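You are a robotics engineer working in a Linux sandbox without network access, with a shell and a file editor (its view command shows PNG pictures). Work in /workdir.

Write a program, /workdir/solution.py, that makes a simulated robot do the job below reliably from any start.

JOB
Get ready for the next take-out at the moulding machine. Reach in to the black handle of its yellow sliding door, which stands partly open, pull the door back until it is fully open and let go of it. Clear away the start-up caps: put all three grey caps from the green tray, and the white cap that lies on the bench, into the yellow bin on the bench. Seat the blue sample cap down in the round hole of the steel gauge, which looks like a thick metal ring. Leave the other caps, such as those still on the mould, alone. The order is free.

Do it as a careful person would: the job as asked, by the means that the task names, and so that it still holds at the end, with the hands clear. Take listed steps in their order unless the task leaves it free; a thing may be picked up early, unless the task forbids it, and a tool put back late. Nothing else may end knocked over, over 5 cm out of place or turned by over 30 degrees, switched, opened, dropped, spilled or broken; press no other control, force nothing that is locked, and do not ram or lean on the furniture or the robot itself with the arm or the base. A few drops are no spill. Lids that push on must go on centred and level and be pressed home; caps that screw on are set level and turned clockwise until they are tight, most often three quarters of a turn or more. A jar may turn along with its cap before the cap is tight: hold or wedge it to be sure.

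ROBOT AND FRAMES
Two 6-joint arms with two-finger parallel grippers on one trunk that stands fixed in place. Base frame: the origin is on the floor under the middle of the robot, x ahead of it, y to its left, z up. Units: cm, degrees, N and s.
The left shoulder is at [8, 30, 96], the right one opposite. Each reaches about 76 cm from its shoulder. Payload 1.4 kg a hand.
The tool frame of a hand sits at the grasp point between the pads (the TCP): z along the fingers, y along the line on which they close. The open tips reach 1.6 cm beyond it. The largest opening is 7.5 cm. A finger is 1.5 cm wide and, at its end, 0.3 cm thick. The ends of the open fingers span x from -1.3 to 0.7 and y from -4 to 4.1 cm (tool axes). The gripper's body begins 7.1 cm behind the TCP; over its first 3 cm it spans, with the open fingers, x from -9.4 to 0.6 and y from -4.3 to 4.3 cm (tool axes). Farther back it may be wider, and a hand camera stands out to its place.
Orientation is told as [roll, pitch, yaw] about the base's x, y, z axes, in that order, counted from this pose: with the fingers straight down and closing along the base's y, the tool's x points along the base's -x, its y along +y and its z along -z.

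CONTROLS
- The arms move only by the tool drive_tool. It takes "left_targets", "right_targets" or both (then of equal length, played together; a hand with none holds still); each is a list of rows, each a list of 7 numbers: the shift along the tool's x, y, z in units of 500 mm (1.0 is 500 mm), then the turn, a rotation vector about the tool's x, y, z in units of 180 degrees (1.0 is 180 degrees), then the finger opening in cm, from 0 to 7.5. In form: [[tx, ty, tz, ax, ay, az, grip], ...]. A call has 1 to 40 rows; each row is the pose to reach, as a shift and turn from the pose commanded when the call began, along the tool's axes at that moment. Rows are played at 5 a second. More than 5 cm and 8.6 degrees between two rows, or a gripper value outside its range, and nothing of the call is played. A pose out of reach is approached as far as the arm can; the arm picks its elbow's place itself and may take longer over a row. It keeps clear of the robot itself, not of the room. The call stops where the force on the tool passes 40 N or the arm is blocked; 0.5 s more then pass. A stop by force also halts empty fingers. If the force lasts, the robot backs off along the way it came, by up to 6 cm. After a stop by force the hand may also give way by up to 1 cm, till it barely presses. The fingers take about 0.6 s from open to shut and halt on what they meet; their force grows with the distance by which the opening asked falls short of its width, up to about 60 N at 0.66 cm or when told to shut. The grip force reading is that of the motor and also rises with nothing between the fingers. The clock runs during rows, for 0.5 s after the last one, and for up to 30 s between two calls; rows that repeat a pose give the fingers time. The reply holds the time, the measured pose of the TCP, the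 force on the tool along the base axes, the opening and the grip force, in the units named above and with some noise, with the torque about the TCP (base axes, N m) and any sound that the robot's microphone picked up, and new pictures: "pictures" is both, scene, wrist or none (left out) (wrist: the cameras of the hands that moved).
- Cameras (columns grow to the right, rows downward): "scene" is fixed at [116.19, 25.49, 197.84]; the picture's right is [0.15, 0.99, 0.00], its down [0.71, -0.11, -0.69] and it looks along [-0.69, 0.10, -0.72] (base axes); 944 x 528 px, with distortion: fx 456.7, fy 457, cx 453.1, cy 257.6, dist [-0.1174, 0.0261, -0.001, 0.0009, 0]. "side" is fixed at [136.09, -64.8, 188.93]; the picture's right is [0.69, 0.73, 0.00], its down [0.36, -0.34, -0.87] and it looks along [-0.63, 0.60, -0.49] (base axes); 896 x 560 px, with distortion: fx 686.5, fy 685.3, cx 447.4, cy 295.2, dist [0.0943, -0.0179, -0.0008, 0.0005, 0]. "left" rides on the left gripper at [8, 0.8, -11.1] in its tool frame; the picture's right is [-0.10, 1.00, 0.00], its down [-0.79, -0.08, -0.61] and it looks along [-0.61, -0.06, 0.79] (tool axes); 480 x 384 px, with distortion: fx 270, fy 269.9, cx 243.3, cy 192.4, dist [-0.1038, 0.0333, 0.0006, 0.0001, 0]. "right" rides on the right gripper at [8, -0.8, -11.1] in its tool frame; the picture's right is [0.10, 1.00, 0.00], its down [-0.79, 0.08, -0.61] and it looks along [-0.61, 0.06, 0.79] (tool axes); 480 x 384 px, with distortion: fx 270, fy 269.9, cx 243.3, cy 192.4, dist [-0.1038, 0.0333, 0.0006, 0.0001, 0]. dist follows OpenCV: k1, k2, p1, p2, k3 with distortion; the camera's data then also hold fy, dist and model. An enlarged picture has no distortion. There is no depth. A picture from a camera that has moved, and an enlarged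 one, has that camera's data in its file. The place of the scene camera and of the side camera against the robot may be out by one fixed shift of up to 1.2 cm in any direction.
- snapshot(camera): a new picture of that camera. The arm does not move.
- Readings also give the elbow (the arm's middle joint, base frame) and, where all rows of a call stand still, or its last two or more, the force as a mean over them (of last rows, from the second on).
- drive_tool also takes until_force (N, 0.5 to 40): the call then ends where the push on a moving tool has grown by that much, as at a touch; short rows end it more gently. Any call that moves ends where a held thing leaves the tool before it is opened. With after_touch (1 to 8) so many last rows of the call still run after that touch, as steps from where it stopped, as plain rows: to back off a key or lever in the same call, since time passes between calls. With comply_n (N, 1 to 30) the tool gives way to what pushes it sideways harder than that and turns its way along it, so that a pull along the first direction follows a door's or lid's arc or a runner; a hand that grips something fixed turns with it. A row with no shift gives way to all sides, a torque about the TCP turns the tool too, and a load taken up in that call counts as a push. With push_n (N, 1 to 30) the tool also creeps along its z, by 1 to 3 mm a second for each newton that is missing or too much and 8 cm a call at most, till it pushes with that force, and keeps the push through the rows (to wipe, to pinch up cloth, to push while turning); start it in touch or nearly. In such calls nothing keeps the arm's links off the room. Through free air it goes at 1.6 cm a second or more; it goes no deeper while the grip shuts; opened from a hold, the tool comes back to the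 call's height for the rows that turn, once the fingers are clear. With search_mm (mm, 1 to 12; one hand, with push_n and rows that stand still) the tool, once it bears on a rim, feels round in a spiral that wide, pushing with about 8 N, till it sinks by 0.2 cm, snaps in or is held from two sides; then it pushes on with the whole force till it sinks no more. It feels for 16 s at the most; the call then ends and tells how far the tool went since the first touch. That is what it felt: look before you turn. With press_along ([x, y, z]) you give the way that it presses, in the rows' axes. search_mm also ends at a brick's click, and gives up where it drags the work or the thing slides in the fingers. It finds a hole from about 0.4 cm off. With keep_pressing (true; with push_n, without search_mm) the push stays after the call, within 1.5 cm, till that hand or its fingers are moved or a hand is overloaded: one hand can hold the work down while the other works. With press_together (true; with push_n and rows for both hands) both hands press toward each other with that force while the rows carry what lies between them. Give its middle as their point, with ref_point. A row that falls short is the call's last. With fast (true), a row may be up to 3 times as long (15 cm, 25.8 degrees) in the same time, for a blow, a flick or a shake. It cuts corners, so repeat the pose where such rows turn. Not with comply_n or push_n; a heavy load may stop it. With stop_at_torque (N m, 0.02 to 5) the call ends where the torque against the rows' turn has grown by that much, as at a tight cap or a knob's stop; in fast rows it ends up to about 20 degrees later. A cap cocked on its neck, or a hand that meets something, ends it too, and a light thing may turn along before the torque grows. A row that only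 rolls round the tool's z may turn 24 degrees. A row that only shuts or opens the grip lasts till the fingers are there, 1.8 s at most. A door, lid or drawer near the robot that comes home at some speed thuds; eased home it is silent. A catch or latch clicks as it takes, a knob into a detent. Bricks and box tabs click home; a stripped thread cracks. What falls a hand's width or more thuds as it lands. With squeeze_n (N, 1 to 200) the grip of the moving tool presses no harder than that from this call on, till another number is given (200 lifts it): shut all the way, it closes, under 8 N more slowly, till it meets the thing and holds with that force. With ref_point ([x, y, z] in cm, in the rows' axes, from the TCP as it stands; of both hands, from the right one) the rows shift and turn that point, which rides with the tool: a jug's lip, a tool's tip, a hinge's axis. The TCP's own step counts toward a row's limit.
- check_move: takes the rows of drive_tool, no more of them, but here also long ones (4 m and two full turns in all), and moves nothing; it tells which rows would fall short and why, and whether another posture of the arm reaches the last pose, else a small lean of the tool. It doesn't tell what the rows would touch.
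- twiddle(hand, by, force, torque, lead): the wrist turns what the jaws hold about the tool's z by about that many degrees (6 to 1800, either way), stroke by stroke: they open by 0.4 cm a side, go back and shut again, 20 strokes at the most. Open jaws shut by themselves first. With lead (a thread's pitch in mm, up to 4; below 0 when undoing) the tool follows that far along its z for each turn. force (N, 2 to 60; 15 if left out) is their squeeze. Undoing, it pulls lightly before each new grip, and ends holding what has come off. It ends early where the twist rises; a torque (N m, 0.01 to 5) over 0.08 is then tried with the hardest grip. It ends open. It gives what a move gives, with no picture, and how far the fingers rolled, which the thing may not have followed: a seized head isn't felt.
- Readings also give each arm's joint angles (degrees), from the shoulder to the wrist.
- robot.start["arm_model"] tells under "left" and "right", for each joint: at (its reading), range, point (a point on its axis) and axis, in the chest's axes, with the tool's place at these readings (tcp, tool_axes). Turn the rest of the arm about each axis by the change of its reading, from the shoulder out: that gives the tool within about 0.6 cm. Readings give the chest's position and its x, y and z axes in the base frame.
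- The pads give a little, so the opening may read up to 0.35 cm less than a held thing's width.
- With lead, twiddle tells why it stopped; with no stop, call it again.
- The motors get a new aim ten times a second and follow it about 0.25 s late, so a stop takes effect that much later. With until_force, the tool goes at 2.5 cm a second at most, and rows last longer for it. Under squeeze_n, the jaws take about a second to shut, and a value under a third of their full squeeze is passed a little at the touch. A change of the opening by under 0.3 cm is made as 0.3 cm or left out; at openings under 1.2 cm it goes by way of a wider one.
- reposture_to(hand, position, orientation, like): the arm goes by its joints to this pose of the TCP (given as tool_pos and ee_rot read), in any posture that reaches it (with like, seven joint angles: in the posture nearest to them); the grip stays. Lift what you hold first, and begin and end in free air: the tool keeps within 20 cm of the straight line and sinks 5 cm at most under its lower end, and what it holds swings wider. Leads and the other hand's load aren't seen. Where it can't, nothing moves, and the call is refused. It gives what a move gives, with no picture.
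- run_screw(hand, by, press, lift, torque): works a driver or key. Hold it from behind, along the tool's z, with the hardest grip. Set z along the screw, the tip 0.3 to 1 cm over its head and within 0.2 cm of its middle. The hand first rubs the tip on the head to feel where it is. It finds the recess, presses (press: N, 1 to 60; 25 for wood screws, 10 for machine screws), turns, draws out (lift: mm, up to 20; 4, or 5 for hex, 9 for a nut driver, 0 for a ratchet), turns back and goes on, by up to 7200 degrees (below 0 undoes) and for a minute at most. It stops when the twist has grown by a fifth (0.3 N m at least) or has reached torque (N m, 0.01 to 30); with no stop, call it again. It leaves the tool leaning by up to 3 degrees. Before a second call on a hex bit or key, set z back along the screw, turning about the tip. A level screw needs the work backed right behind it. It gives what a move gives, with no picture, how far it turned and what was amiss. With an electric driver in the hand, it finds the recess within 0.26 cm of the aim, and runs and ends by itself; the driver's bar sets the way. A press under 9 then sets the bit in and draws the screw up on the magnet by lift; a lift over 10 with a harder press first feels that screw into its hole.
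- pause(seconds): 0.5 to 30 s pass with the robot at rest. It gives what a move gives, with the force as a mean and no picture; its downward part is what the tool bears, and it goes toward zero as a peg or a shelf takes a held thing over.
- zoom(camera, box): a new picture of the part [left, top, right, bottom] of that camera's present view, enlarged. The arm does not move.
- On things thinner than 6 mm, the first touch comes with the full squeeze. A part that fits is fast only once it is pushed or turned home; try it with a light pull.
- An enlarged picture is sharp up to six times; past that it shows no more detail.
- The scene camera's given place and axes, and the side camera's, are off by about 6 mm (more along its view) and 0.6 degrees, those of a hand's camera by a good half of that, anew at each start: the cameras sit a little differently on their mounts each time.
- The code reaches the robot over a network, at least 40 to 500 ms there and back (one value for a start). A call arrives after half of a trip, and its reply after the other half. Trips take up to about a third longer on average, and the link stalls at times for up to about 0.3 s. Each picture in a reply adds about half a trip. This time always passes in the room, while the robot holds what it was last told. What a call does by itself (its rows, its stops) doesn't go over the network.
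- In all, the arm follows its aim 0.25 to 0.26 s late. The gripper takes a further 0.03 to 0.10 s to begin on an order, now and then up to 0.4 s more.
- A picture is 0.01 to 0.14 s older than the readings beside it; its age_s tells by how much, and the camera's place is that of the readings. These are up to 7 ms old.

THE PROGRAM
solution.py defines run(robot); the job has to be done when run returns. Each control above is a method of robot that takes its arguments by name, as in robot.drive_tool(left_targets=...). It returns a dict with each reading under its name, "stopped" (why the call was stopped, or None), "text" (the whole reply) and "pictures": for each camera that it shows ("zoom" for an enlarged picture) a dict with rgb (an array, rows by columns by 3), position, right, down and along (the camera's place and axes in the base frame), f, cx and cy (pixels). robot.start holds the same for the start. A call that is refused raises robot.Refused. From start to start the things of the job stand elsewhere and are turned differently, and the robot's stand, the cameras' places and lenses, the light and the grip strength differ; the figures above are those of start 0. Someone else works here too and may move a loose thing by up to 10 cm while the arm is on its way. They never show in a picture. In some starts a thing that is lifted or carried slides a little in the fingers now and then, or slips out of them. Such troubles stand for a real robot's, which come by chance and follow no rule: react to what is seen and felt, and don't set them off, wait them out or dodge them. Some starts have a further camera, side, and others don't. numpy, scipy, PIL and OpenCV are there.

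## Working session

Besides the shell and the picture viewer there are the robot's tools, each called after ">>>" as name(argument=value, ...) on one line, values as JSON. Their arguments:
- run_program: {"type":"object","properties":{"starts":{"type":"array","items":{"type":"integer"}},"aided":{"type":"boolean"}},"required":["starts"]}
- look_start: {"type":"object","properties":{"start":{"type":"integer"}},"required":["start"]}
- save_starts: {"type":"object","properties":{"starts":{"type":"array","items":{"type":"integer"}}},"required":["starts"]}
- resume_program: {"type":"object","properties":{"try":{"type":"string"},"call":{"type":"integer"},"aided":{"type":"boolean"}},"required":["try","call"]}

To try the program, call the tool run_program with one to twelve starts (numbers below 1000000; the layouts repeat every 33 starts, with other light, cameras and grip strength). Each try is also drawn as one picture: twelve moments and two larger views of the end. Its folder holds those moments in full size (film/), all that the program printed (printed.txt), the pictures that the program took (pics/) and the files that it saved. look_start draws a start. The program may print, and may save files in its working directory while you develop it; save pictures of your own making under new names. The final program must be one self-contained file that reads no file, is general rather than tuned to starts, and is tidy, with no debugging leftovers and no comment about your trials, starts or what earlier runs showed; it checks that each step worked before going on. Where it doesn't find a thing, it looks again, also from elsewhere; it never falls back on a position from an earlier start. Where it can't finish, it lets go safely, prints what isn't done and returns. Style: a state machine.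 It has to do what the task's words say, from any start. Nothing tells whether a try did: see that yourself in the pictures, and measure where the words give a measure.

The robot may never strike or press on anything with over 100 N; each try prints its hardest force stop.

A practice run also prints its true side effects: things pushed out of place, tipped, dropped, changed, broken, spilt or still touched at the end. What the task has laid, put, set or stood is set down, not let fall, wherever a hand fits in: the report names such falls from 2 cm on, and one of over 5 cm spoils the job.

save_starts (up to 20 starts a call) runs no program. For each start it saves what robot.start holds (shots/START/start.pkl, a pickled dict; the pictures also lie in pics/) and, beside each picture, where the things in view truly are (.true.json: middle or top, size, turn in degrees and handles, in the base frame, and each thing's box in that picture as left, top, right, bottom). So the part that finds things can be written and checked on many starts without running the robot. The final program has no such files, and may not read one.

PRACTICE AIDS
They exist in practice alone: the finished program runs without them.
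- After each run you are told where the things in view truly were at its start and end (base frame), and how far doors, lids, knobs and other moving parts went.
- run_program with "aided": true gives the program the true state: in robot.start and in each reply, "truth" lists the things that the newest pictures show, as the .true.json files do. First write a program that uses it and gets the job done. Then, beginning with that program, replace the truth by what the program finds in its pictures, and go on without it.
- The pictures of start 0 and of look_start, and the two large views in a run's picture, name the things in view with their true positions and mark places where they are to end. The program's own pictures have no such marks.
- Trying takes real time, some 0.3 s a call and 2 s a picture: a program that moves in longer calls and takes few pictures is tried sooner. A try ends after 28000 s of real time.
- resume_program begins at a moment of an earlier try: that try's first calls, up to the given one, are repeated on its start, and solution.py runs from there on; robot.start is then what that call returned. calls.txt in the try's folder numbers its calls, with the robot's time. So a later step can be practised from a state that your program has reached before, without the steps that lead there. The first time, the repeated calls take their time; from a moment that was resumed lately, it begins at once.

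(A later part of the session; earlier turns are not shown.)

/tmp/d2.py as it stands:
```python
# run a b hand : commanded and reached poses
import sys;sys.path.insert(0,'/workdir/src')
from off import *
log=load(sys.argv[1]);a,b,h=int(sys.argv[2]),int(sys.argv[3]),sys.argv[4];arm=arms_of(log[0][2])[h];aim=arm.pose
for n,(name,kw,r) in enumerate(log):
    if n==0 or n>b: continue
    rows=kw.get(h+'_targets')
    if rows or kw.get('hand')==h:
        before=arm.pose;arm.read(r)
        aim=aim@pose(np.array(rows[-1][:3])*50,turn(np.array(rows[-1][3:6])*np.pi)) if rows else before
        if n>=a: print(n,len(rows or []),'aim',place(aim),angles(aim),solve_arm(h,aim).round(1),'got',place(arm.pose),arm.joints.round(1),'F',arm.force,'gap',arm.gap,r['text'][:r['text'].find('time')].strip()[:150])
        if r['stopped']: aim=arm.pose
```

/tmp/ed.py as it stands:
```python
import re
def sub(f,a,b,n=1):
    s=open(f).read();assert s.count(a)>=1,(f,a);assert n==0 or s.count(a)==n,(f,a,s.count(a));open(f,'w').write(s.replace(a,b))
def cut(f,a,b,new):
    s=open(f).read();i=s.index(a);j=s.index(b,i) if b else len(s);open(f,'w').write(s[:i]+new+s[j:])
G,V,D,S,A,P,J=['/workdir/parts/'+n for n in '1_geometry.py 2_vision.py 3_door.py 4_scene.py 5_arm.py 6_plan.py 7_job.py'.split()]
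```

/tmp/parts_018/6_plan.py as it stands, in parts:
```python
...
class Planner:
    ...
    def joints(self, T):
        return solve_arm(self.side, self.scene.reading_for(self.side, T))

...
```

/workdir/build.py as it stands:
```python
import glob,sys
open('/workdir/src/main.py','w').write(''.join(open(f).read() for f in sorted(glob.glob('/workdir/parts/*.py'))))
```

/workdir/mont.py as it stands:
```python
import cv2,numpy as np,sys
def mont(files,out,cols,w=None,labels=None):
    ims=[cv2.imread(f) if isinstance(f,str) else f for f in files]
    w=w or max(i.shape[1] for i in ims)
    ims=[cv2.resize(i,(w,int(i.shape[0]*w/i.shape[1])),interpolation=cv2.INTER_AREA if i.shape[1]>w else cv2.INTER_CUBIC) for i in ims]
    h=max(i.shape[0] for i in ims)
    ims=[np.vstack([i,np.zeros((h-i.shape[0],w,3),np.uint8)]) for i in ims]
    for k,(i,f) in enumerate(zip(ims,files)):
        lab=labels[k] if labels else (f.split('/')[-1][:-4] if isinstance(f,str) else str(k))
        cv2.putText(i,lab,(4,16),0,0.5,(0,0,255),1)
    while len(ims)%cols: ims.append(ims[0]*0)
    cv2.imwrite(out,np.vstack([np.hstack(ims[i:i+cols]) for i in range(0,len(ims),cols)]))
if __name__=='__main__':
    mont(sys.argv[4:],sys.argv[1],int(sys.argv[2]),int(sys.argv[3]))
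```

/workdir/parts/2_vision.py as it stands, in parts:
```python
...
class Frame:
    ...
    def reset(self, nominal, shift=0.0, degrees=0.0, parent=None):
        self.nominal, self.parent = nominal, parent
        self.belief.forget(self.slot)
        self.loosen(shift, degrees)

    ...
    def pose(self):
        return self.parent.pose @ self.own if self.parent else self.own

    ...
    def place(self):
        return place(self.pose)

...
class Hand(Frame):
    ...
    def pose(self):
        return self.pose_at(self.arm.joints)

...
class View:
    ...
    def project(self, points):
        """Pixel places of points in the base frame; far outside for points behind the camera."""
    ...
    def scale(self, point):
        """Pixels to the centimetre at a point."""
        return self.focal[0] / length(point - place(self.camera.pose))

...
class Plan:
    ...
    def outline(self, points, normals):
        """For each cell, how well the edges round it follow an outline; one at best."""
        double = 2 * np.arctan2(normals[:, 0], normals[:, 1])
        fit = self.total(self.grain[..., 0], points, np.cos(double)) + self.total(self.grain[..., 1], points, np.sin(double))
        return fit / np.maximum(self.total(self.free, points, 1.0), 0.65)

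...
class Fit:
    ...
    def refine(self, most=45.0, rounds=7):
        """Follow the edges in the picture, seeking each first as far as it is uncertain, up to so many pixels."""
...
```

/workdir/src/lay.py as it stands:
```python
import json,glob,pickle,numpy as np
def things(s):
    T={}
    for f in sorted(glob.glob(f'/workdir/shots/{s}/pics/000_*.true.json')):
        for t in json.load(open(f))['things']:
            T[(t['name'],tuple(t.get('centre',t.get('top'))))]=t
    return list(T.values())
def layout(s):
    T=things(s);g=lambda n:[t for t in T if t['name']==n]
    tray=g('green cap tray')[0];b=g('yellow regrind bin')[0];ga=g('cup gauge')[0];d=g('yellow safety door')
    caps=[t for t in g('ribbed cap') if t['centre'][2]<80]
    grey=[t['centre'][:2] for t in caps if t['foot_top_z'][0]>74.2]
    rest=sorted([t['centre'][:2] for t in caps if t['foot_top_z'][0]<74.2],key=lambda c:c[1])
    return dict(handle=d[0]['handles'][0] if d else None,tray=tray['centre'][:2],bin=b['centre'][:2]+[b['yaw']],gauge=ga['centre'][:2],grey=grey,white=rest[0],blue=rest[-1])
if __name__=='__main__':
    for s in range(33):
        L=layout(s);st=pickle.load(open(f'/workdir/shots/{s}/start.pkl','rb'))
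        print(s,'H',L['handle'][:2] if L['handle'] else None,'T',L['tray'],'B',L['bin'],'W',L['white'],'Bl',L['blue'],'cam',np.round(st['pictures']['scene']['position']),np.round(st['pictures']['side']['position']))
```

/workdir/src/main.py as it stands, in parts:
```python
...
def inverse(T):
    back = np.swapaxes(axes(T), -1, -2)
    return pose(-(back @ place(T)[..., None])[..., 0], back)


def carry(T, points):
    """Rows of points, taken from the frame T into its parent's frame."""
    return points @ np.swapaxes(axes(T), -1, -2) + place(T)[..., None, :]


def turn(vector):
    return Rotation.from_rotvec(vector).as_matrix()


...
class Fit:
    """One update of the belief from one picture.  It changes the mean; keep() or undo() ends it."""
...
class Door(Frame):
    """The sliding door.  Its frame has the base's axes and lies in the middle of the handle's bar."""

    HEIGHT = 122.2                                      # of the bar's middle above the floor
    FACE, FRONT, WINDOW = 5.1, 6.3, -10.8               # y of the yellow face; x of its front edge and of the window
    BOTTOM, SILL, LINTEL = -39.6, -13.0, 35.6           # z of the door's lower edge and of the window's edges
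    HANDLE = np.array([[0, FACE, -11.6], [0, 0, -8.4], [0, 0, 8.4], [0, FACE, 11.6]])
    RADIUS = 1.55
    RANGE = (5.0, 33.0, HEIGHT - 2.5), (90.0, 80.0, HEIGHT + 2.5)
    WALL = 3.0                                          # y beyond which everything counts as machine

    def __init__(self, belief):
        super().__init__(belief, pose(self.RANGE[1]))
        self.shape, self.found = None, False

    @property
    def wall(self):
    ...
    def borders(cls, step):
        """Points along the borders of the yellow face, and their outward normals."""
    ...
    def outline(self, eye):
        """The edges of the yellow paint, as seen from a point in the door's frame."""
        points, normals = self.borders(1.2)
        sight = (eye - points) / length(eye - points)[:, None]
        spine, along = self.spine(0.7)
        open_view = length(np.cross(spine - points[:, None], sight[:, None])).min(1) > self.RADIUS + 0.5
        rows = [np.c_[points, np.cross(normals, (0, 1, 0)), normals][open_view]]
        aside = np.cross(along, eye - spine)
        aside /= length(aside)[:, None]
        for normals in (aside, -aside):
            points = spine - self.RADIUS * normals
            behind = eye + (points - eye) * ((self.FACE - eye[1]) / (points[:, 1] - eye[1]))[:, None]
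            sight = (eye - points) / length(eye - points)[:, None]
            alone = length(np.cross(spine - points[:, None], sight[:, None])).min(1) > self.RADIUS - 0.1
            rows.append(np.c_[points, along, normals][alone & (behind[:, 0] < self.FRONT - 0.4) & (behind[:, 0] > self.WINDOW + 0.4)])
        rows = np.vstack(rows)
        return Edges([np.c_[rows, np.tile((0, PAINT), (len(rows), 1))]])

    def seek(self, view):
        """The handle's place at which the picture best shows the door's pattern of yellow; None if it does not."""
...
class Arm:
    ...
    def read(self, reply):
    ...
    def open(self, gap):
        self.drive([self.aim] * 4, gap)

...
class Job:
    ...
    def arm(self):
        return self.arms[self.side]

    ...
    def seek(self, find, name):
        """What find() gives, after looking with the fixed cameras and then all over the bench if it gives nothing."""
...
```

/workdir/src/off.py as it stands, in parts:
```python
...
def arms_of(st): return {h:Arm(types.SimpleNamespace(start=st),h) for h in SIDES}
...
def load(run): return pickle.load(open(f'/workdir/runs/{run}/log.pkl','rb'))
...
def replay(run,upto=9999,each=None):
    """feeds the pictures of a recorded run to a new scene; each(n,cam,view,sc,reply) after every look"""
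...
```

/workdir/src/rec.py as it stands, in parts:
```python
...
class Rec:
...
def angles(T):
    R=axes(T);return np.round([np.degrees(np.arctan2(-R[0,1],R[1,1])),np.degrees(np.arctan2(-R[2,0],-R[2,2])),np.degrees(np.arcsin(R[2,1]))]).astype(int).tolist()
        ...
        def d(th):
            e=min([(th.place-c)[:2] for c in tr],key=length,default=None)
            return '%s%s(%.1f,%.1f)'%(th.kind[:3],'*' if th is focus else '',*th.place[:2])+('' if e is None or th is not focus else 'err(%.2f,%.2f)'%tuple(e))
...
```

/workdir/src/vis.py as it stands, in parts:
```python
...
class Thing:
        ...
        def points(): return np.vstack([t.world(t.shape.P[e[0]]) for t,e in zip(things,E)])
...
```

View /tmp/a.png

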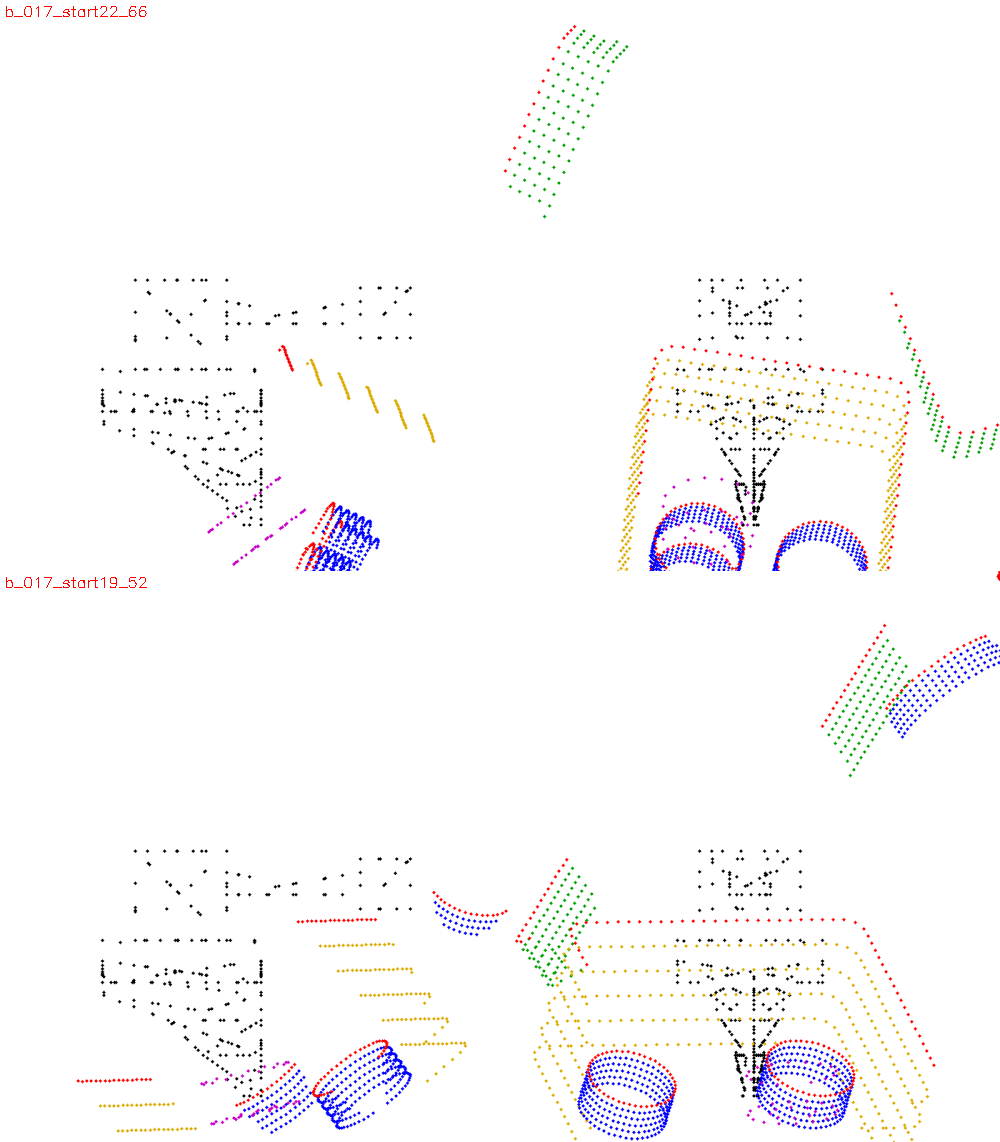

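View /workdir/runs/017_start22/film/08_262s.png

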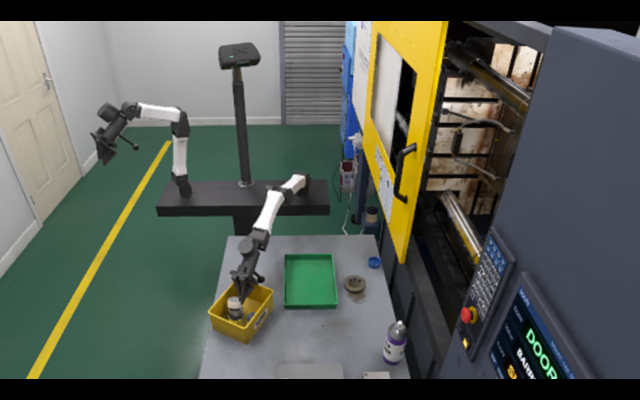

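```bash
cd /workdir && cat > /tmp/d3.py <<'E'
import sys;sys.path.insert(0,'/workdir/src')
from off import *
for run in sys.argv[1:]:
    log=load(run);arm=arms_of(log[0][2])['left'];aim=arm.pose;on=False;print(run);out=[]
    for n,(name,kw,r) in enumerate(log):
        rows=kw.get('left_targets')
        if rows or kw.get('hand')=='left':
            before=arm.pose;arm.read(r);aim=aim@pose(np.array(rows[-1][:3])*50,turn(np.array(rows[-1][3:6])*np.pi)) if rows else before
            if kw.get('squeeze_n')==40: on=True
            if on: out.append('%d x%.1f d%.2f lag%.1f,%.1f,%.1f F%.0f,%.0f,%.0f g%.1f%s'%(n,arm.pose[0,3],before[0,3]-arm.pose[0,3],*place(arm.pose-aim),*arm.force,arm.gap,'!'*bool(r['stopped'])))
            if on and rows and rows[-1][6]>6: on=False;out.append(str(arm.joints.round(0))+str(angles(arm.pose)))
            if r['stopped']: aim=arm.pose
    print(' | '.join(out[:4]+out[8:-16:6]+['\n   ']+out[-16:]))
E
python3 /tmp/d3.py 017_start1 017_start9 017_start22 017_start25 017_start28 | cut -c1-900
```

```text
017_start1
131 x53.2 d0.00 lag-0.4,-0.1,0.3 F-0,0,1 g3.3 | 132 x53.2 d0.06 lag0.8,-0.1,0.4 F10,0,7 g3.3 | 133 x53.1 d0.04 lag1.3,-0.1,0.5 F13,3,7 g3.3 | 134 x53.1 d0.02 lag1.9,-0.1,0.5 F15,4,7 g3.2 | 139 x49.6 d1.03 lag2.6,-0.3,0.6 F19,8,7 g3.2 | 145 x42.5 d1.11 lag2.6,-0.1,0.6 F14,7,4 g3.2 | 151 x35.4 d1.19 lag2.8,-0.1,0.7 F15,8,5 g3.2 | 157 x28.2 d1.20 lag2.8,-0.1,0.9 F13,7,6 g3.2 | 
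    | 159 x26.0 d1.17 lag3.0,-0.1,0.9 F12,5,5 g3.2 | 160 x24.7 d1.24 lag2.9,-0.1,0.9 F11,7,3 g3.2 | 161 x23.5 d1.20 lag2.9,-0.1,0.9 F12,7,4 g3.2 | 162 x22.1 d1.43 lag2.7,-0.1,0.9 F11,5,1 g3.2 | 163 x20.8 d1.26 lag2.6,-0.1,0.9 F12,5,3 g3.2 | 164 x20.5 d0.30 lag3.5,-0.2,0.9 F22,10,4 g3.1 | 165 x20.4 d0.17 lag4.0,-0.2,0.9 F23,11,4 g3.1 | 166 x20.1 d0.28 lag4.3,-0.3,0.9 F30,14,2 g3.1 | 167 x20.5 d-0.44 lag5.3,-0.6,0.6 F3,1,1 g3.0! | 168 x20.3 d0.20 lag0.4,0.0,-0.0 F10,6,2 g2.9 | 169 x20.2 d0.16 lag0.8,0.0,-0.1 F16,8,0 g2.8 | 170 x19.9 d0.26 lag1.2,0.0,-0.1 F23,12,0 g2.7 | 171 x17.6 d2.28 lag-0.5,0.0,-0.1 F1,-0,-0 g0.0! | 172 x17.6 d0.00 lag0.0,0.0,0.0 F0,0,0 g0.0 | 173 x16.3 d1.36 lag-1.4,1.2,-0.1 F-9,-1,-2 g6.4 | [ 98. -48. 114.  26. -54.   3.][45, 88, 1]
017_start9
230 x74.5 d-0.11 lag-0.1,-0.3,0.1 F-4,-0,1 g3.1 | 231 x74.4 d0.14 lag1.0,-0.6,0.2 F19,2,4 g3.0 | 232 x74.1 d0.29 lag1.3,-0.6,0.2 F17,2,4 g3.0 | 233 x73.7 d0.43 lag1.5,-0.6,0.1 F15,4,4 g3.0 | 238 x68.6 d1.13 lag1.8,-0.6,0.1 F16,5,4 g3.0 | 244 x61.5 d1.19 lag1.9,-0.6,-0.0 F18,5,3 g3.0 | 250 x54.4 d1.13 lag2.0,-0.7,-0.1 F13,7,2 g3.0 | 
    | 253 x50.7 d1.24 lag1.9,-0.7,-0.1 F13,8,2 g3.0 | 254 x49.5 d1.18 lag1.9,-0.7,-0.1 F14,8,1 g3.0 | 255 x48.3 d1.26 lag1.9,-0.7,-0.2 F14,7,3 g3.0 | 256 x47.0 d1.24 lag1.8,-0.7,-0.2 F13,8,2 g3.0 | 257 x45.8 d1.21 lag1.8,-0.7,-0.2 F13,8,1 g3.0 | 258 x44.6 d1.20 lag1.8,-0.7,-0.2 F12,8,1 g3.0 | 259 x43.4 d1.22 lag1.8,-0.7,-0.2 F13,9,0 g3.0 | 260 x42.4 d0.99 lag2.0,-0.8,-0.2 F18,11,2 g3.0 | 261 x42.5 d-0.04 lag3.2,-0.9,-0.2 F-0,2,0 g3.0! | 262 x42.4 d0.07 lag0.5,-0.0,0.0 F11,4,1 g3.0 | 263 x42.3 d0.10 lag1.0,-0.0,0.0 F18,8,3 g3.0 | 264 x42.2 d0.09 lag1.5,-0.0,0.1 F26,13,5 g2.9 | 265 x42.3 d-0.14 lag2.3,-0.1,-0.0 F-1,3,-1 g2.9! | 266 x42.3 d0.01 lag-0.0,0.0,-0.0 F1,3,-0 g2.9 | 267 x42.2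 d0.07 lag-0.1,-0.0,0.0 F2,1,0 g6.5 | [ -1. -25. 140. -45.  35.  11.][36, 107, -1]
017_start22
148 x49.5 d-0.02 lag-0.1,-0.1,0.2 F-4,-2,0 g3.3 | 149 x49.3 d0.12 lag0.9,-0.1,0.2 F9,3,4 g3.3 | 150 x49.2 d0.08 lag1.5,-0.1,0.2 F11,5,5 g3.3 | 151 x49.2 d0.04 lag2.0,-0.1,0.2 F14,8,5 g3.3 | 156 x46.1 d1.11 lag3.1,-0.2,0.3 F13,9,2 g3.3 | 162 x39.1 d1.19 lag3.3,-0.2,0.3 F16,11,2 g3.3 | 168 x31.9 d1.28 lag3.3,-0.2,0.3 F14,12,4 g3.2 | 
    | 171 x28.4 d1.22 lag3.4,-0.2,0.3 F13,9,2 g3.2 | 172 x27.2 d1.19 lag3.4,-0.3,0.4 F16,12,5 g3.2 | 173 x26.0 d1.20 lag3.4,-0.2,0.4 F12,11,3 g3.2 | 174 x24.8 d1.17 lag3.4,-0.3,0.4 F12,10,4 g3.2 | 175 x23.6 d1.24 lag3.4,-0.3,0.4 F10,9,3 g3.2 | 176 x22.3 d1.28 lag3.3,-0.3,0.4 F11,9,3 g3.2 | 177 x21.1 d1.21 lag3.3,-0.3,0.4 F12,10,4 g3.2 | 178 x19.9 d1.23 lag3.3,-0.3,0.4 F10,10,4 g3.2 | 179 x18.6 d1.21 lag3.3,-0.3,0.5 F12,11,3 g3.2 | 180 x17.4 d1.28 lag3.2,-0.3,0.5 F11,11,4 g3.2 | 181 x17.1 d0.28 lag4.1,-0.4,0.5 F24,15,4 g3.2 | 182 x17.0 d0.07 lag4.6,-0.4,0.6 F25,16,3 g3.2 | 183 x16.9 d0.07 lag5.2,-0.4,0.6 F29,19,2 g3.2 | 184 x17.4 d-0.46 lag0.5,0.0,-0.2 F-0,5,1 g3.2 | 185 x17.2 d0.21 lag0.3,0.2,-0.2 F-0,2,-1 g6.5 | [ 90. -26. 115.   1. -41.   1.][48, 90, 1]
017_start25
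115 x73.7 d-0.32 lag0.0,-0.6,0.0 F4,-1,2 g2.1 | 116 x73.7 d0.00 lag-0.0,-0.2,0.0 F1,0,0 g2.1 | 117 x73.8 d-0.10 lag0.1,-0.4,-0.2 F-1,0,-2 g6.5 | [  7.  47.  33.   7.   3.   0.][11, 93, 0] | 128 x70.5 d1.09 lag1.5,-0.5,0.5 F16,3,3 g3.0 | 134 x63.5 d1.25 lag1.7,-0.4,0.4 F15,5,4 g3.0 | 140 x56.5 d1.19 lag1.9,-0.3,0.4 F13,6,2 g3.0 | 
    | 142 x54.1 d1.20 lag1.9,-0.3,0.3 F14,7,2 g3.0 | 143 x52.9 d1.22 lag1.9,-0.3,0.3 F13,8,0 g3.0 | 144 x51.7 d1.18 lag1.9,-0.2,0.3 F14,9,1 g3.0 | 145 x50.5 d1.22 lag1.9,-0.2,0.3 F13,9,3 g3.0 | 146 x49.2 d1.22 lag1.8,-0.2,0.3 F14,8,3 g3.0 | 147 x47.9 d1.32 lag1.7,-0.2,0.3 F13,9,2 g3.0 | 148 x46.7 d1.23 lag1.7,-0.2,0.3 F13,9,3 g3.0 | 149 x45.4 d1.25 lag1.6,-0.2,0.3 F13,10,2 g3.0 | 150 x44.1 d1.29 lag1.5,-0.2,0.3 F13,11,2 g3.0 | 151 x42.9 d1.27 lag1.5,-0.1,0.3 F13,10,2 g3.0 | 152 x41.6 d1.29 lag1.4,-0.1,0.3 F13,11,2 g3.0 | 153 x40.4 d1.23 lag1.4,-0.1,0.2 F13,11,2 g3.0 | 154 x40.1 d0.23 lag2.3,-0.2,0.4 F31,14,5 g3.0 | 155 x40.4 d-0.25 lag0.2,0.1,-0.2 F3,5,-2 g3.0 | 156 x40.3 d0.07 lag0.2,0.2,-0.2 F2,2,-1 g6.5 | [ -5. -26. 140. -50.  46.  15.][44, 107, -4]
017_start28
187 x68.9 d-0.08 lag-0.2,-0.2,0.6 F-1,0,0 g3.2 | 188 x68.9 d-0.01 lag1.1,-0.5,0.7 F18,6,5 g3.1 | 189 x68.6 d0.37 lag1.3,-0.4,0.7 F14,6,5 g3.1 | 190 x68.1 d0.49 lag1.4,-0.5,0.6 F15,7,5 g3.1 | 195 x62.3 d1.18 lag1.6,-0.4,0.6 F13,6,3 g3.1 | 201 x55.2 d1.18 lag1.7,-0.4,0.6 F13,10,3 g3.1 | 
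    | 206 x49.3 d1.13 lag1.8,-0.3,0.6 F13,10,2 g3.1 | 207 x48.0 d1.26 lag1.8,-0.3,0.6 F13,9,4 g3.1 | 208 x46.9 d1.18 lag1.8,-0.3,0.6 F13,11,3 g3.1 | 209 x45.6 d1.24 lag1.7,-0.2,0.6 F12,10,3 g3.1 | 210 x44.5 d1.16 lag1.8,-0.2,0.6 F12,9,3 g3.1 | 211 x43.3 d1.17 lag1.8,-0.2,0.6 F13,9,4 g3.1 | 212 x42.0 d1.30 lag1.7,-0.2,0.6 F13,9,3 g3.1 | 213 x40.7 d1.31 lag1.6,-0.2,0.6 F14,12,5 g3.1 | 214 x39.5 d1.23 lag1.6,-0.1,0.6 F15,12,4 g3.1 | 215 x38.4 d1.05 lag1.7,-0.1,0.6 F12,11,3 g3.1 | 216 x37.1 d1.30 lag1.6,-0.0,0.6 F12,11,3 g3.1 | 217 x36.8 d0.32 lag2.5,-0.1,0.7 F24,17,6 g3.1 | 218 x36.7 d0.05 lag3.1,-0.1,0.7 F28,20,8 g3.0 | 219 x37.1 d-0.37 lag0.4,-0.1,-0.1 F1,3,0 g3.0 | 220 x36.9 d0.21 lag0.2,0.1,-0.1 F2,2,-0 g6.6 | [ 35. -26. 131. -28.  10.   1.][45, 103, -1]
```

```bash
cd /workdir && cat > /tmp/r6.py <<'E'
import sys;sys.path.insert(0,'/workdir/src')
from off import *
O=main.Door.observe;cur={}
def obs(s,v):
    r=O(s,v);cur['v']=v;H=v.camera.parent;print('  ',r,s.place,'true',layout(int(run.split('start')[1]))['handle'],'in hand',carry(inverse(H.pose),s.place[None])[0],angles(H.pose));return r
main.Door.observe=obs
for run in sys.argv[1:]: print(run);replay(run)
E
export OMP_NUM_THREADS=1 OPENBLAS_NUM_THREADS=1; python3 /tmp/r6.py 017_start25 017_start22 > /tmp/o1 & python3 /tmp/r6.py 017_start1 017_start28 > /tmp/o2; wait; cat /tmp/o1 /tmp/o2; python3 /tmp/d2.py 017_start25 108 116 left
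```

```text
017_start25
   True [  69.75   37.09  122.31] true [74.2, 40.3, 122.2] in hand [-22.96 -15.02  24.  ] [43, 63, 4]
   True [  72.14   38.69  121.76] true [74.2, 40.3, 122.2] in hand [-1.49  4.94 23.34] [8, 92, 0]
   False [  72.14   38.69  121.76] true [74.2, 40.3, 122.2] in hand [-1.03 -2.05  5.43] [9, 91, -1]
   True [  74.11   39.55  121.19] true [74.2, 40.3, 122.2] in hand [-0.61  0.98 15.68] [43, 108, 3]
   True [  74.03   39.98  121.21] true [74.2, 40.3, 122.2] in hand [-3.54  0.28  8.65] [46, 106, 1]
   True [  42.24   39.97  121.58] true [74.2, 40.3, 122.2] in hand [-2.64 -0.5   7.33] [42, 107, -1]
017_start22
   True [  49.19   65.04  121.93] true [49.2, 65.3, 122.2] in hand [-23.51  19.89  28.56] [42, 63, -1]
   True [  49.52   64.45  121.72] true [49.2, 65.3, 122.2] in hand [ 2.37 -0.58 16.86] [60, 90, -1]
   True [  49.37   64.7   121.87] true [49.2, 65.3, 122.2] in hand [-0.22  0.13  7.93] [60, 89, 1]
   True [  17.53   64.77  121.16] true [49.2, 65.3, 122.2] in hand [ 0.58  0.05  7.07] [48, 90, 1]
017_start1
   True [  54.09   50.09  122.44] true [54.2, 50.3, 122.2] in hand [-19.24   5.71  23.28] [43, 67, 3]
   True [  54.52   49.98  121.86] true [54.2, 50.3, 122.2] in hand [-0.81 -1.13 16.6 ] [60, 85, 5]
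   True [  54.37   50.01  121.77] true [54.2, 50.3, 122.2] in hand [-0.7   0.28  7.52] [58, 83, 0]
017_start28
   True [  68.51   54.65  121.99] true [69.2, 55.3, 122.2] in hand [-27.1   -1.56  35.43] [43, 63, 0]
   True [  69.06   55.01  121.98] true [69.2, 55.3, 122.2] in hand [-0.2   0.18 17.12] [51, 102, 0]
   True [  69.04   55.03  121.71] true [69.2, 55.3, 122.2] in hand [-1.54 -0.3   8.01] [50, 102, 0]
   True [  37.23   54.83  121.93] true [69.2, 55.3, 122.2] in hand [-0.71 -0.35  6.91] [44, 104, -1]
108 3 aim [ 54.25  27.45  90.61] [35, 45, -1] [-10.   26.   96.6  21.9  29.3 -35.5] got [ 54.27  27.55  90.53] [ -9.9  26.1  96.7  21.8  29.1 -35.6] F [ 3.1 -0.8  0.8] gap 7.5 
109 29 aim [  48.3    30.59  121.24] [11, 96, -1] [ -5.9 -19.3 117.9 -14.7  17.    0.7] got [  48.47   30.42  121.06] [ -6.2 -18.8 117.6 -14.3  17.4   0.5] F [ 2.7 -1.9  1.5] gap 6.5 
111 10 aim [  65.45   39.84  121.97] [11, 94, -1] [ 8.7 20.2 74.5 -8.5  2.7 -0.9] got [  65.12   39.63  122.37] [ 8.4 19.2 75.7 -9.5  3.2 -0.6] F [-6.7 -1.5 -3.1] gap 6.5 
113 13 aim [  73.68   40.62  121.6 ] [12, 94, 0] [  8.   47.1  32.1   7.2   3.5   0.4] got [  73.41   39.95  121.99] [  7.6  45.6  34.2   6.3   3.2   0. ] F [-15.3  -1.9  -6.8] gap 6.5 
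114 2 aim [  73.63   40.84  121.6 ] [12, 94, 0] [  8.   47.1  32.1   7.2   4.3   0.4] got [  73.36   40.04  122.63] [  7.7  45.9  32.7   6.6   3.3   0.1] F [-7.8 -3.  -4.2] gap 6.5 
115 5 aim [  73.63   40.84  121.6 ] [12, 94, 0] [  8.   47.1  32.1   7.2   4.3   0.4] got [  73.68   40.2   121.61] [ 7.7 46.8 32.5  7.1  3.7 -0. ] F [ 3.6 -1.4  1.8] gap 2.13 
116 2 aim [  73.68   40.2   121.61] [11, 94, 0] [ 7.7 46.8 32.5  7.1  3.7 -0. ] got [  73.68   40.05  121.63] [ 7.7 46.7 32.7  7.   3.2 -0. ] F [ 1.3  0.2  0.1] gap 2.13 
```

```bash
cd /workdir && cat > /tmp/r7.py <<'E'
import sys;sys.path.insert(0,'/workdir/src')
from off import *
O=main.Door.observe;F=[]
def obs(s,v):
    r=O(s,v);im=cv2.resize((v.image*(0.6+0.4*v.free[...,None])).astype(np.uint8)[...,::-1],None,fx=2,fy=2,interpolation=cv2.INTER_CUBIC)
    for at,col in((s.place,(0,0,255)),(np.array(layout(int(run.split('start')[1]))['handle']),(255,0,0))):
        for u in v.project(at+s.outline(place(v.camera.pose)-at).points)*2+.5: cv2.circle(im,tuple(u.astype(int).tolist()),2,col,-1)
    F.append('/tmp/d_%d.png'%len(F));cv2.imwrite(F[-1],im);return r
main.Door.observe=obs
run=sys.argv[1];replay(run,int(sys.argv[2]))
import os;os.system('python3 mont.py /tmp/a.png 2 720 '+' '.join(F[:4]))
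E
python3 /tmp/r7.py 017_start25 122
```

```text
(no output)
```

View /tmp/a.png

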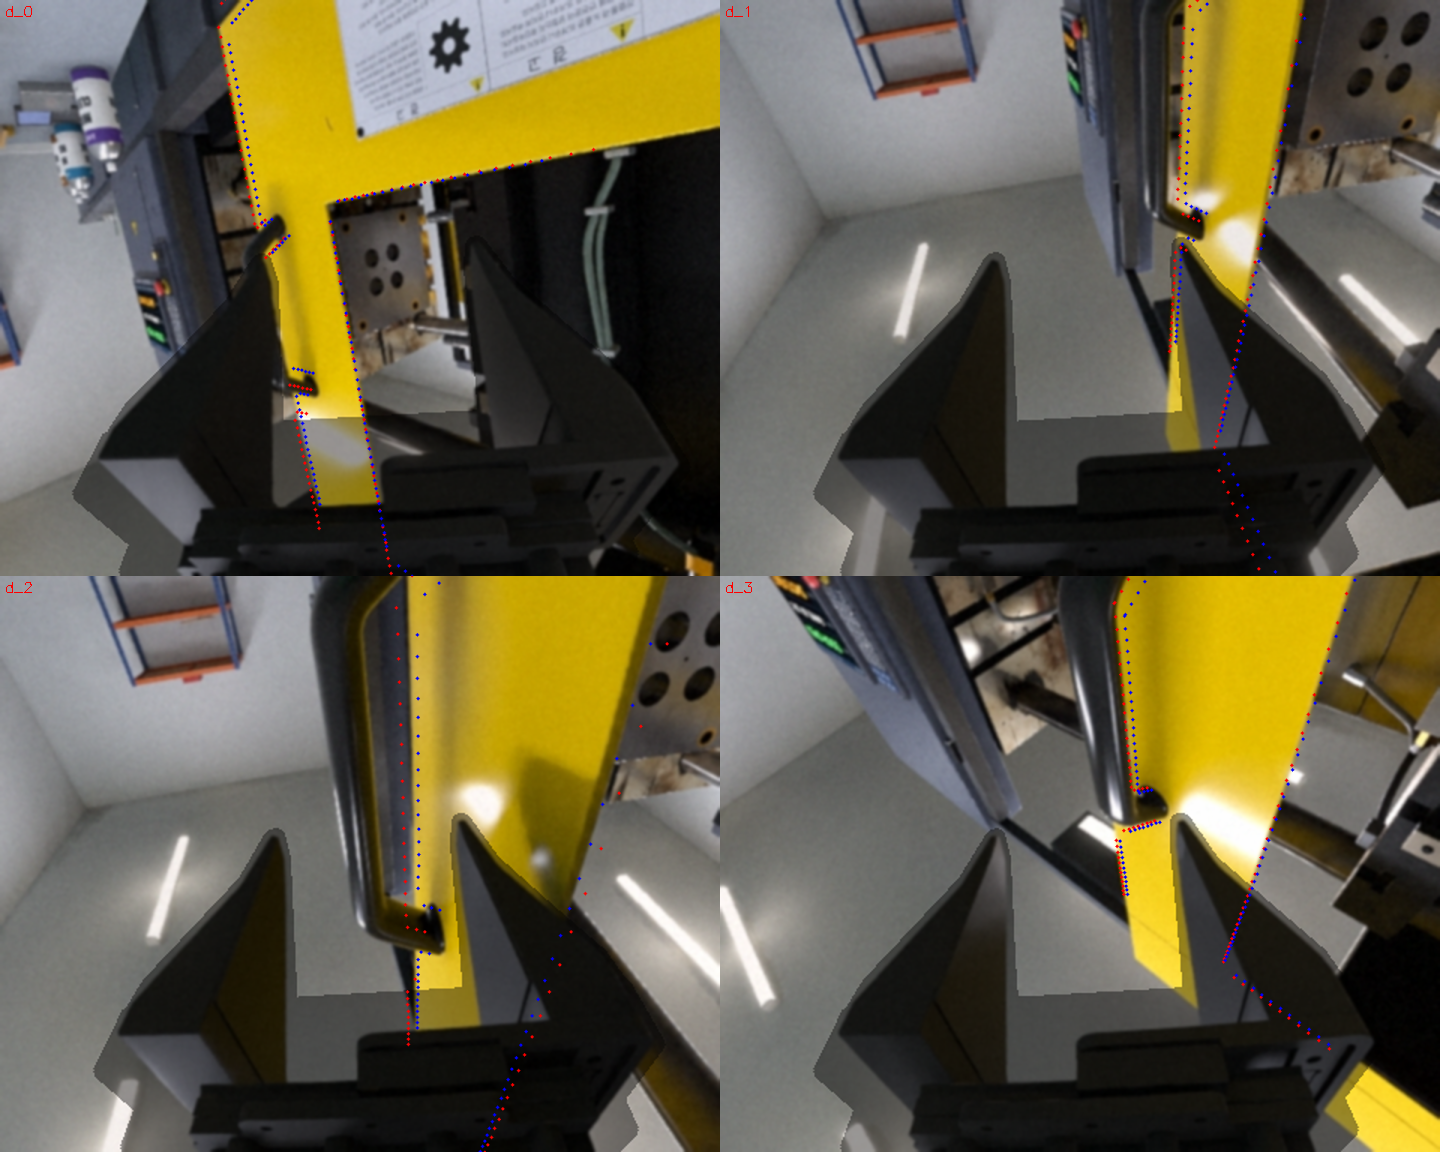

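```bash
cd /workdir && python3 - <<'E'
import sys;sys.path.insert(0,'/tmp')
from ed import *
sub(D,'''        points, normals = self.borders(1.2)
''','''        points, normals = self.borders(1.2)
        points[:, 1] += self.THICKNESS * (((eye - points) * normals).sum(1) > 0)
''')
sub(D,'    RADIUS = 1.55\n','    RADIUS, THICKNESS = 1.55, 2.0\n')
E
python3 build.py
cat > /tmp/dv.py <<'E'
# collect door views with the state of the belief before them
import sys;sys.path.insert(0,'/workdir/src')
from off import *
import copy,os
O=main.Door.observe
for run in sys.argv[1:]:
    out=[];true=np.array(layout(int(run.split('start')[1]))['handle'])
    def obs(s,v):
        H=v.camera.parent;rb=H.arm.robot;H.arm.robot=None;rp=H.arm.reply;H.arm.reply=None
        out.append(copy.deepcopy((s,v)));H.arm.robot=rb;H.arm.reply=rp
        return O(s,v)
    main.Door.observe=obs
    try: sc=replay(run)
    except Exception as e: print(run,e);continue
    print(run,len(out));pickle.dump((out,true,sc.belief.mean,sc.belief.cov),open('/tmp/dv_%s.pkl'%run,'wb'))
E
export OMP_NUM_THREADS=1 OPENBLAS_NUM_THREADS=1; ls runs/012*/log.pkl runs/014*/log.pkl | wc -l; python3 /tmp/dv.py 012_start{1,10,14,22,29} 017_start{1,9,19} 014_start0 > /tmp/o1 & python3 /tmp/dv.py 012_start{3,31,9} 017_start{22,25,28} 014_start9 > /tmp/o2; wait; cat /tmp/o1 /tmp/o2 | tr '\n' ' '
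```

```text
10
012_start1 'tuple' object has no attribute 'get' 012_start10 0 012_start14 'tuple' object has no attribute 'get' 012_start22 'tuple' object has no attribute 'get' 012_start29 'tuple' object has no attribute 'get' 017_start1 3 017_start9 4 017_start19 4 014_start0 4 012_start3 'tuple' object has no attribute 'get' 012_start31 'tuple' object has no attribute 'get' 012_start9 'tuple' object has no attribute 'get' 017_start22 4 017_start25 6 017_start28 4 014_start9 4 
```

```bash
cd /workdir && rm /tmp/dv_012*; cat > /tmp/dv2.py <<'E'
import sys,glob,copy;sys.path.insert(0,'/workdir/src')
from off import *
D=[(f[8:-4],*pickle.load(open(f,'rb'))) for f in sorted(glob.glob('/tmp/dv_*.pkl'))]
def test(show=False):
    E=[];Q=[]
    for run,views,true,mean,cov in D:
        row=[]
        for k,(d,v) in enumerate(views):
            b=d.belief;m,c=b.mean.copy(),b.cov.copy();t=true-(32*(d.found and k==len(views)-1 and k>2 and run!='017_start1'),0,0)
            d.reset(pose(t),3.0);f=Fit(v,[d])
            for reach in (1.5,1.0,.5):
                d.shape=d.outline(place(v.camera.pose)-d.place);f.refine(reach*v.scale(d.place),4)
            row.append(d.place-t);Q.append(f.quality[d]);b.mean[:],b.cov[:]=m,c
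        E+=row
        if show: print(run,' '.join('%s'%r.round(1) for r in row))
    return np.array(E),np.mean(Q)
for a in sys.argv[1:]:
    exec(a);E,q=test(a.endswith(' '));print(a,'mean',E.mean(0),'rms',np.sqrt((E**2).mean(0)),round(q,3))
E
python3 /tmp/dv2.py "Door.THICKNESS=0 " Door.THICKNESS=1 Door.THICKNESS=1.5 "Door.THICKNESS=2 " Door.THICKNESS=2.5 Door.THICKNESS=3
```

```text
014_start0 [ 0.7  0.   0.6] [ 0.2 -0.   0.1] [ 0.1  0.1  0.1] [ 0.1 -0.1 -0. ]
014_start9 [-1.3 -0.4 -0.1] [-0.6 -0.5 -0.6] [-0.6 -0.3 -0.9] [-0.5 -0.5 -0.8]
017_start1 [-0.1 -0.2  0.2] [ 0.3 -0.4 -0.4] [ 0.2 -0.4 -0.4]
017_start19 [-0.5 -0.1 -0.3] [ 0.4 -0.5 -0.1] [ 0.4 -0.3 -0.1] [ 0.9 -0.5 -0.8]
017_start22 [-0.1 -0.3 -0.2] [ 0.4 -0.9 -0.5] [ 0.2 -0.6 -0.3] [ 0.3 -0.5 -1.1]
017_start25 [-1.  -0.1  0.2] [-1.6 -0.8 -0.4] [-0.9 -0.6 -0.9] [-0.  -0.8 -1. ] [-0.1 -0.3 -0.9] [ 0.1 -0.2 -0.7]
017_start28 [-0.6 -0.5 -0.2] [-0.2 -0.2 -0.2] [-0.2 -0.3 -0.6] [-0.  -0.5  0.1]
017_start9 [-1.2 -0.3 -0.1] [-0.4 -0.2 -0.6] [-0.5  0.1 -0.6] [-0.3 -0.4 -0.6]
Door.THICKNESS=0  mean [-0.18 -0.34 -0.37] rms [ 0.59  0.42  0.55] 0.882
Door.THICKNESS=1 mean [ 0.33 -0.18 -0.29] rms [ 0.58  0.34  0.46] 0.872
Door.THICKNESS=1.5 mean [ 0.62  0.01 -0.3 ] rms [ 1.27  0.54  0.55] 0.855
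014_start0 [ 0.1 -1.6  0.1] [ 0.7  0.6  0.5] [ 0.2  0.1  0.2] [ 0.6  0.2  0.2]
014_start9 [ 5.7  2.4 -0.9] [ 0.3  0.6  1.1] [-0.5 -0.2 -0.8] [-0.3 -0.3 -0.6]
017_start1 [ 0.1 -0.   0.1] [ 0.6  0.2  0.1] [ 0.2 -0.4 -0.4]
017_start19 [ 0.7  0.5 -0.5] [ 0.8  0.   0.3] [ 0.4 -0.3 -0.2] [ 1.1 -0.2 -0.5]
017_start22 [ 1.1  0.7 -0.5] [ 0.7 -0.4 -0.1] [ 0.1 -0.6 -0.3] [ 0.6 -0.2 -0.9]
017_start25 [ 4.8  1.6 -0.2] [-0.3 -0.4 -0. ] [-1.1 -0.7 -1.2] [ 0.8  0.2  0.6] [ 0.  -0.2 -0.8] [ 0.2 -0.2 -0.6]
017_start28 [-0.2 -0.3 -0.3] [ 0.4  0.7  0.8] [-0.1 -0.1 -0.2] [ 0.1 -0.3 -0.2]
017_start9 [ 5.8  2.5 -0.9] [ 0.5  1.   0.9] [-0.4  0.3 -0.6] [-0.  -0.2 -0.3]
Door.THICKNESS=2  mean [ 0.72  0.15 -0.19] rms [ 1.72  0.81  0.58] 0.834
Door.THICKNESS=2.5 mean [ 0.63  0.16 -0.13] rms [ 1.87  0.93  0.68] 0.82
Door.THICKNESS=3 mean [ 0.38  0.22 -0.  ] rms [ 0.89  0.8   0.73] 0.803
```

```bash
cd /workdir && cat > /tmp/dv3.py <<'E'
import sys,glob,copy;sys.path.insert(0,'/workdir/src')
from off import *
D=[(f[8:-4],*pickle.load(open(f,'rb'))) for f in sorted(glob.glob('/tmp/dv_*.pkl'))]
Door.THICKNESS=.4
for run,views,true,mean,cov in D:
    for k,(d,v) in enumerate(views[:2]):
        b=d.belief;m,c=b.mean.copy(),b.cov.copy();t=true;at=d.seek(v)
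        if at is None: print(run,k,None);continue
        row=[at-t]
        for sd,reaches in ((2,(2.5,1)),(6,(2.5,1)),(6,(2.5,2,1))):
            d.reset(pose(at),sd);f=Fit(v,[d])
            for reach in reaches:
                d.shape=d.outline(place(v.camera.pose)-d.place);f.refine(reach*v.scale(d.place),4)
            row.append(np.r_[d.place-t,f.quality[d]]);b.mean[:],b.cov[:]=m,c
        print(run,k,*[r.round(1) for r in row])
E
python3 /tmp/dv3.py
```

```text
014_start0 0 [ 1.2  0.4  0.4] [ 1.1 -0.1  0.2  0.9] [ 1.1 -0.1  0.2  0.9] [ 1.1 -0.1  0.2  0.9]
014_start0 1 [-0.  -1.1 -1.9] [ 0.3  0.  -0.   0.9] [ 0.3  0.1  0.1  0.9] [ 0.3  0.1  0.1  0.9]
014_start9 0 [-2.1 -1.4 -0.3] [-0.5 -0.4 -0.2  0.8] [-0.2 -0.1 -0.3  0.8] [-0.2 -0.1 -0.3  0.8]
014_start9 1 [-0.1 -0.   0.3] [-0.4 -0.3 -0.3  0.8] [-0.4 -0.3 -0.2  0.8] [-0.4 -0.3 -0.3  0.8]
017_start1 0 [-0.3 -0.9 -0.4] [ 0.2  0.   0.   0.9] [ 0.3  0.1  0.1  0.9] [ 0.3  0.1  0.   0.9]
017_start1 1 [-0.2 -1.6 -2.3] [ 0.2 -0.3 -0.3  0.9] [ 0.2 -0.2 -0.3  0.9] [ 0.2 -0.2 -0.3  0.9]
017_start19 0 [-0.3 -1.  -1.5] [-0.1 -0.3 -0.5  0.9] [-0.1 -0.2 -0.4  0.9] [-0.1 -0.2 -0.4  0.9]
017_start19 1 [ 0.8 -1.2  0.1] [ 0.6 -0.4  0.   0.9] [ 0.6 -0.4  0.   0.9] [ 0.6 -0.4  0.   0.9]
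017_start22 0 [ 0.5  0.2 -0.1] [ 0.3 -0.3 -0.3  0.9] [ 0.3 -0.3 -0.3  0.9] [ 0.3 -0.3 -0.3  0.9]
017_start22 1 [ 0.3 -1.1 -1.9] [ 0.4 -0.8 -0.5  0.9] [ 0.5 -0.8 -0.4  0.9] [ 0.4 -0.8 -0.4  0.9]
017_start25 0 [-8.  -5.1  0.6] [-2.8 -2.2  0.1  0.8] [-0.6 -0.5  0.2  0.8] [-0.6 -0.5  0.2  0.8]
017_start25 1 [-2.9 -1.6 -1.9] [-0.8 -0.9 -0.8  0.8] [-0.4 -0.5 -0.3  0.8] [-0.4 -0.5 -0.3  0.8]
017_start28 0 [-1.4 -1.6  0.1] [-0.  -0.3 -0.1  0.9] [ 0.  -0.2 -0.1  0.9] [ 0.  -0.2 -0.1  0.9]
017_start28 1 [-0.6 -1.9 -0.9] [-0.1 -0.1 -0.1  0.9] [-0.1 -0.  -0.1  0.9] [-0.1 -0.  -0.1  0.9]
017_start9 0 [-2.6 -1.7 -0.3] [-0.5 -0.4 -0.2  0.8] [-0.2 -0.1 -0.3  0.8] [-0.2 -0.1 -0.3  0.8]
017_start9 1 [-0.1 -0.2 -0.2] [-0.2  0.1 -0.5  0.9] [-0.2  0.1 -0.6  0.9] [-0.2  0.1 -0.3  0.8]
```

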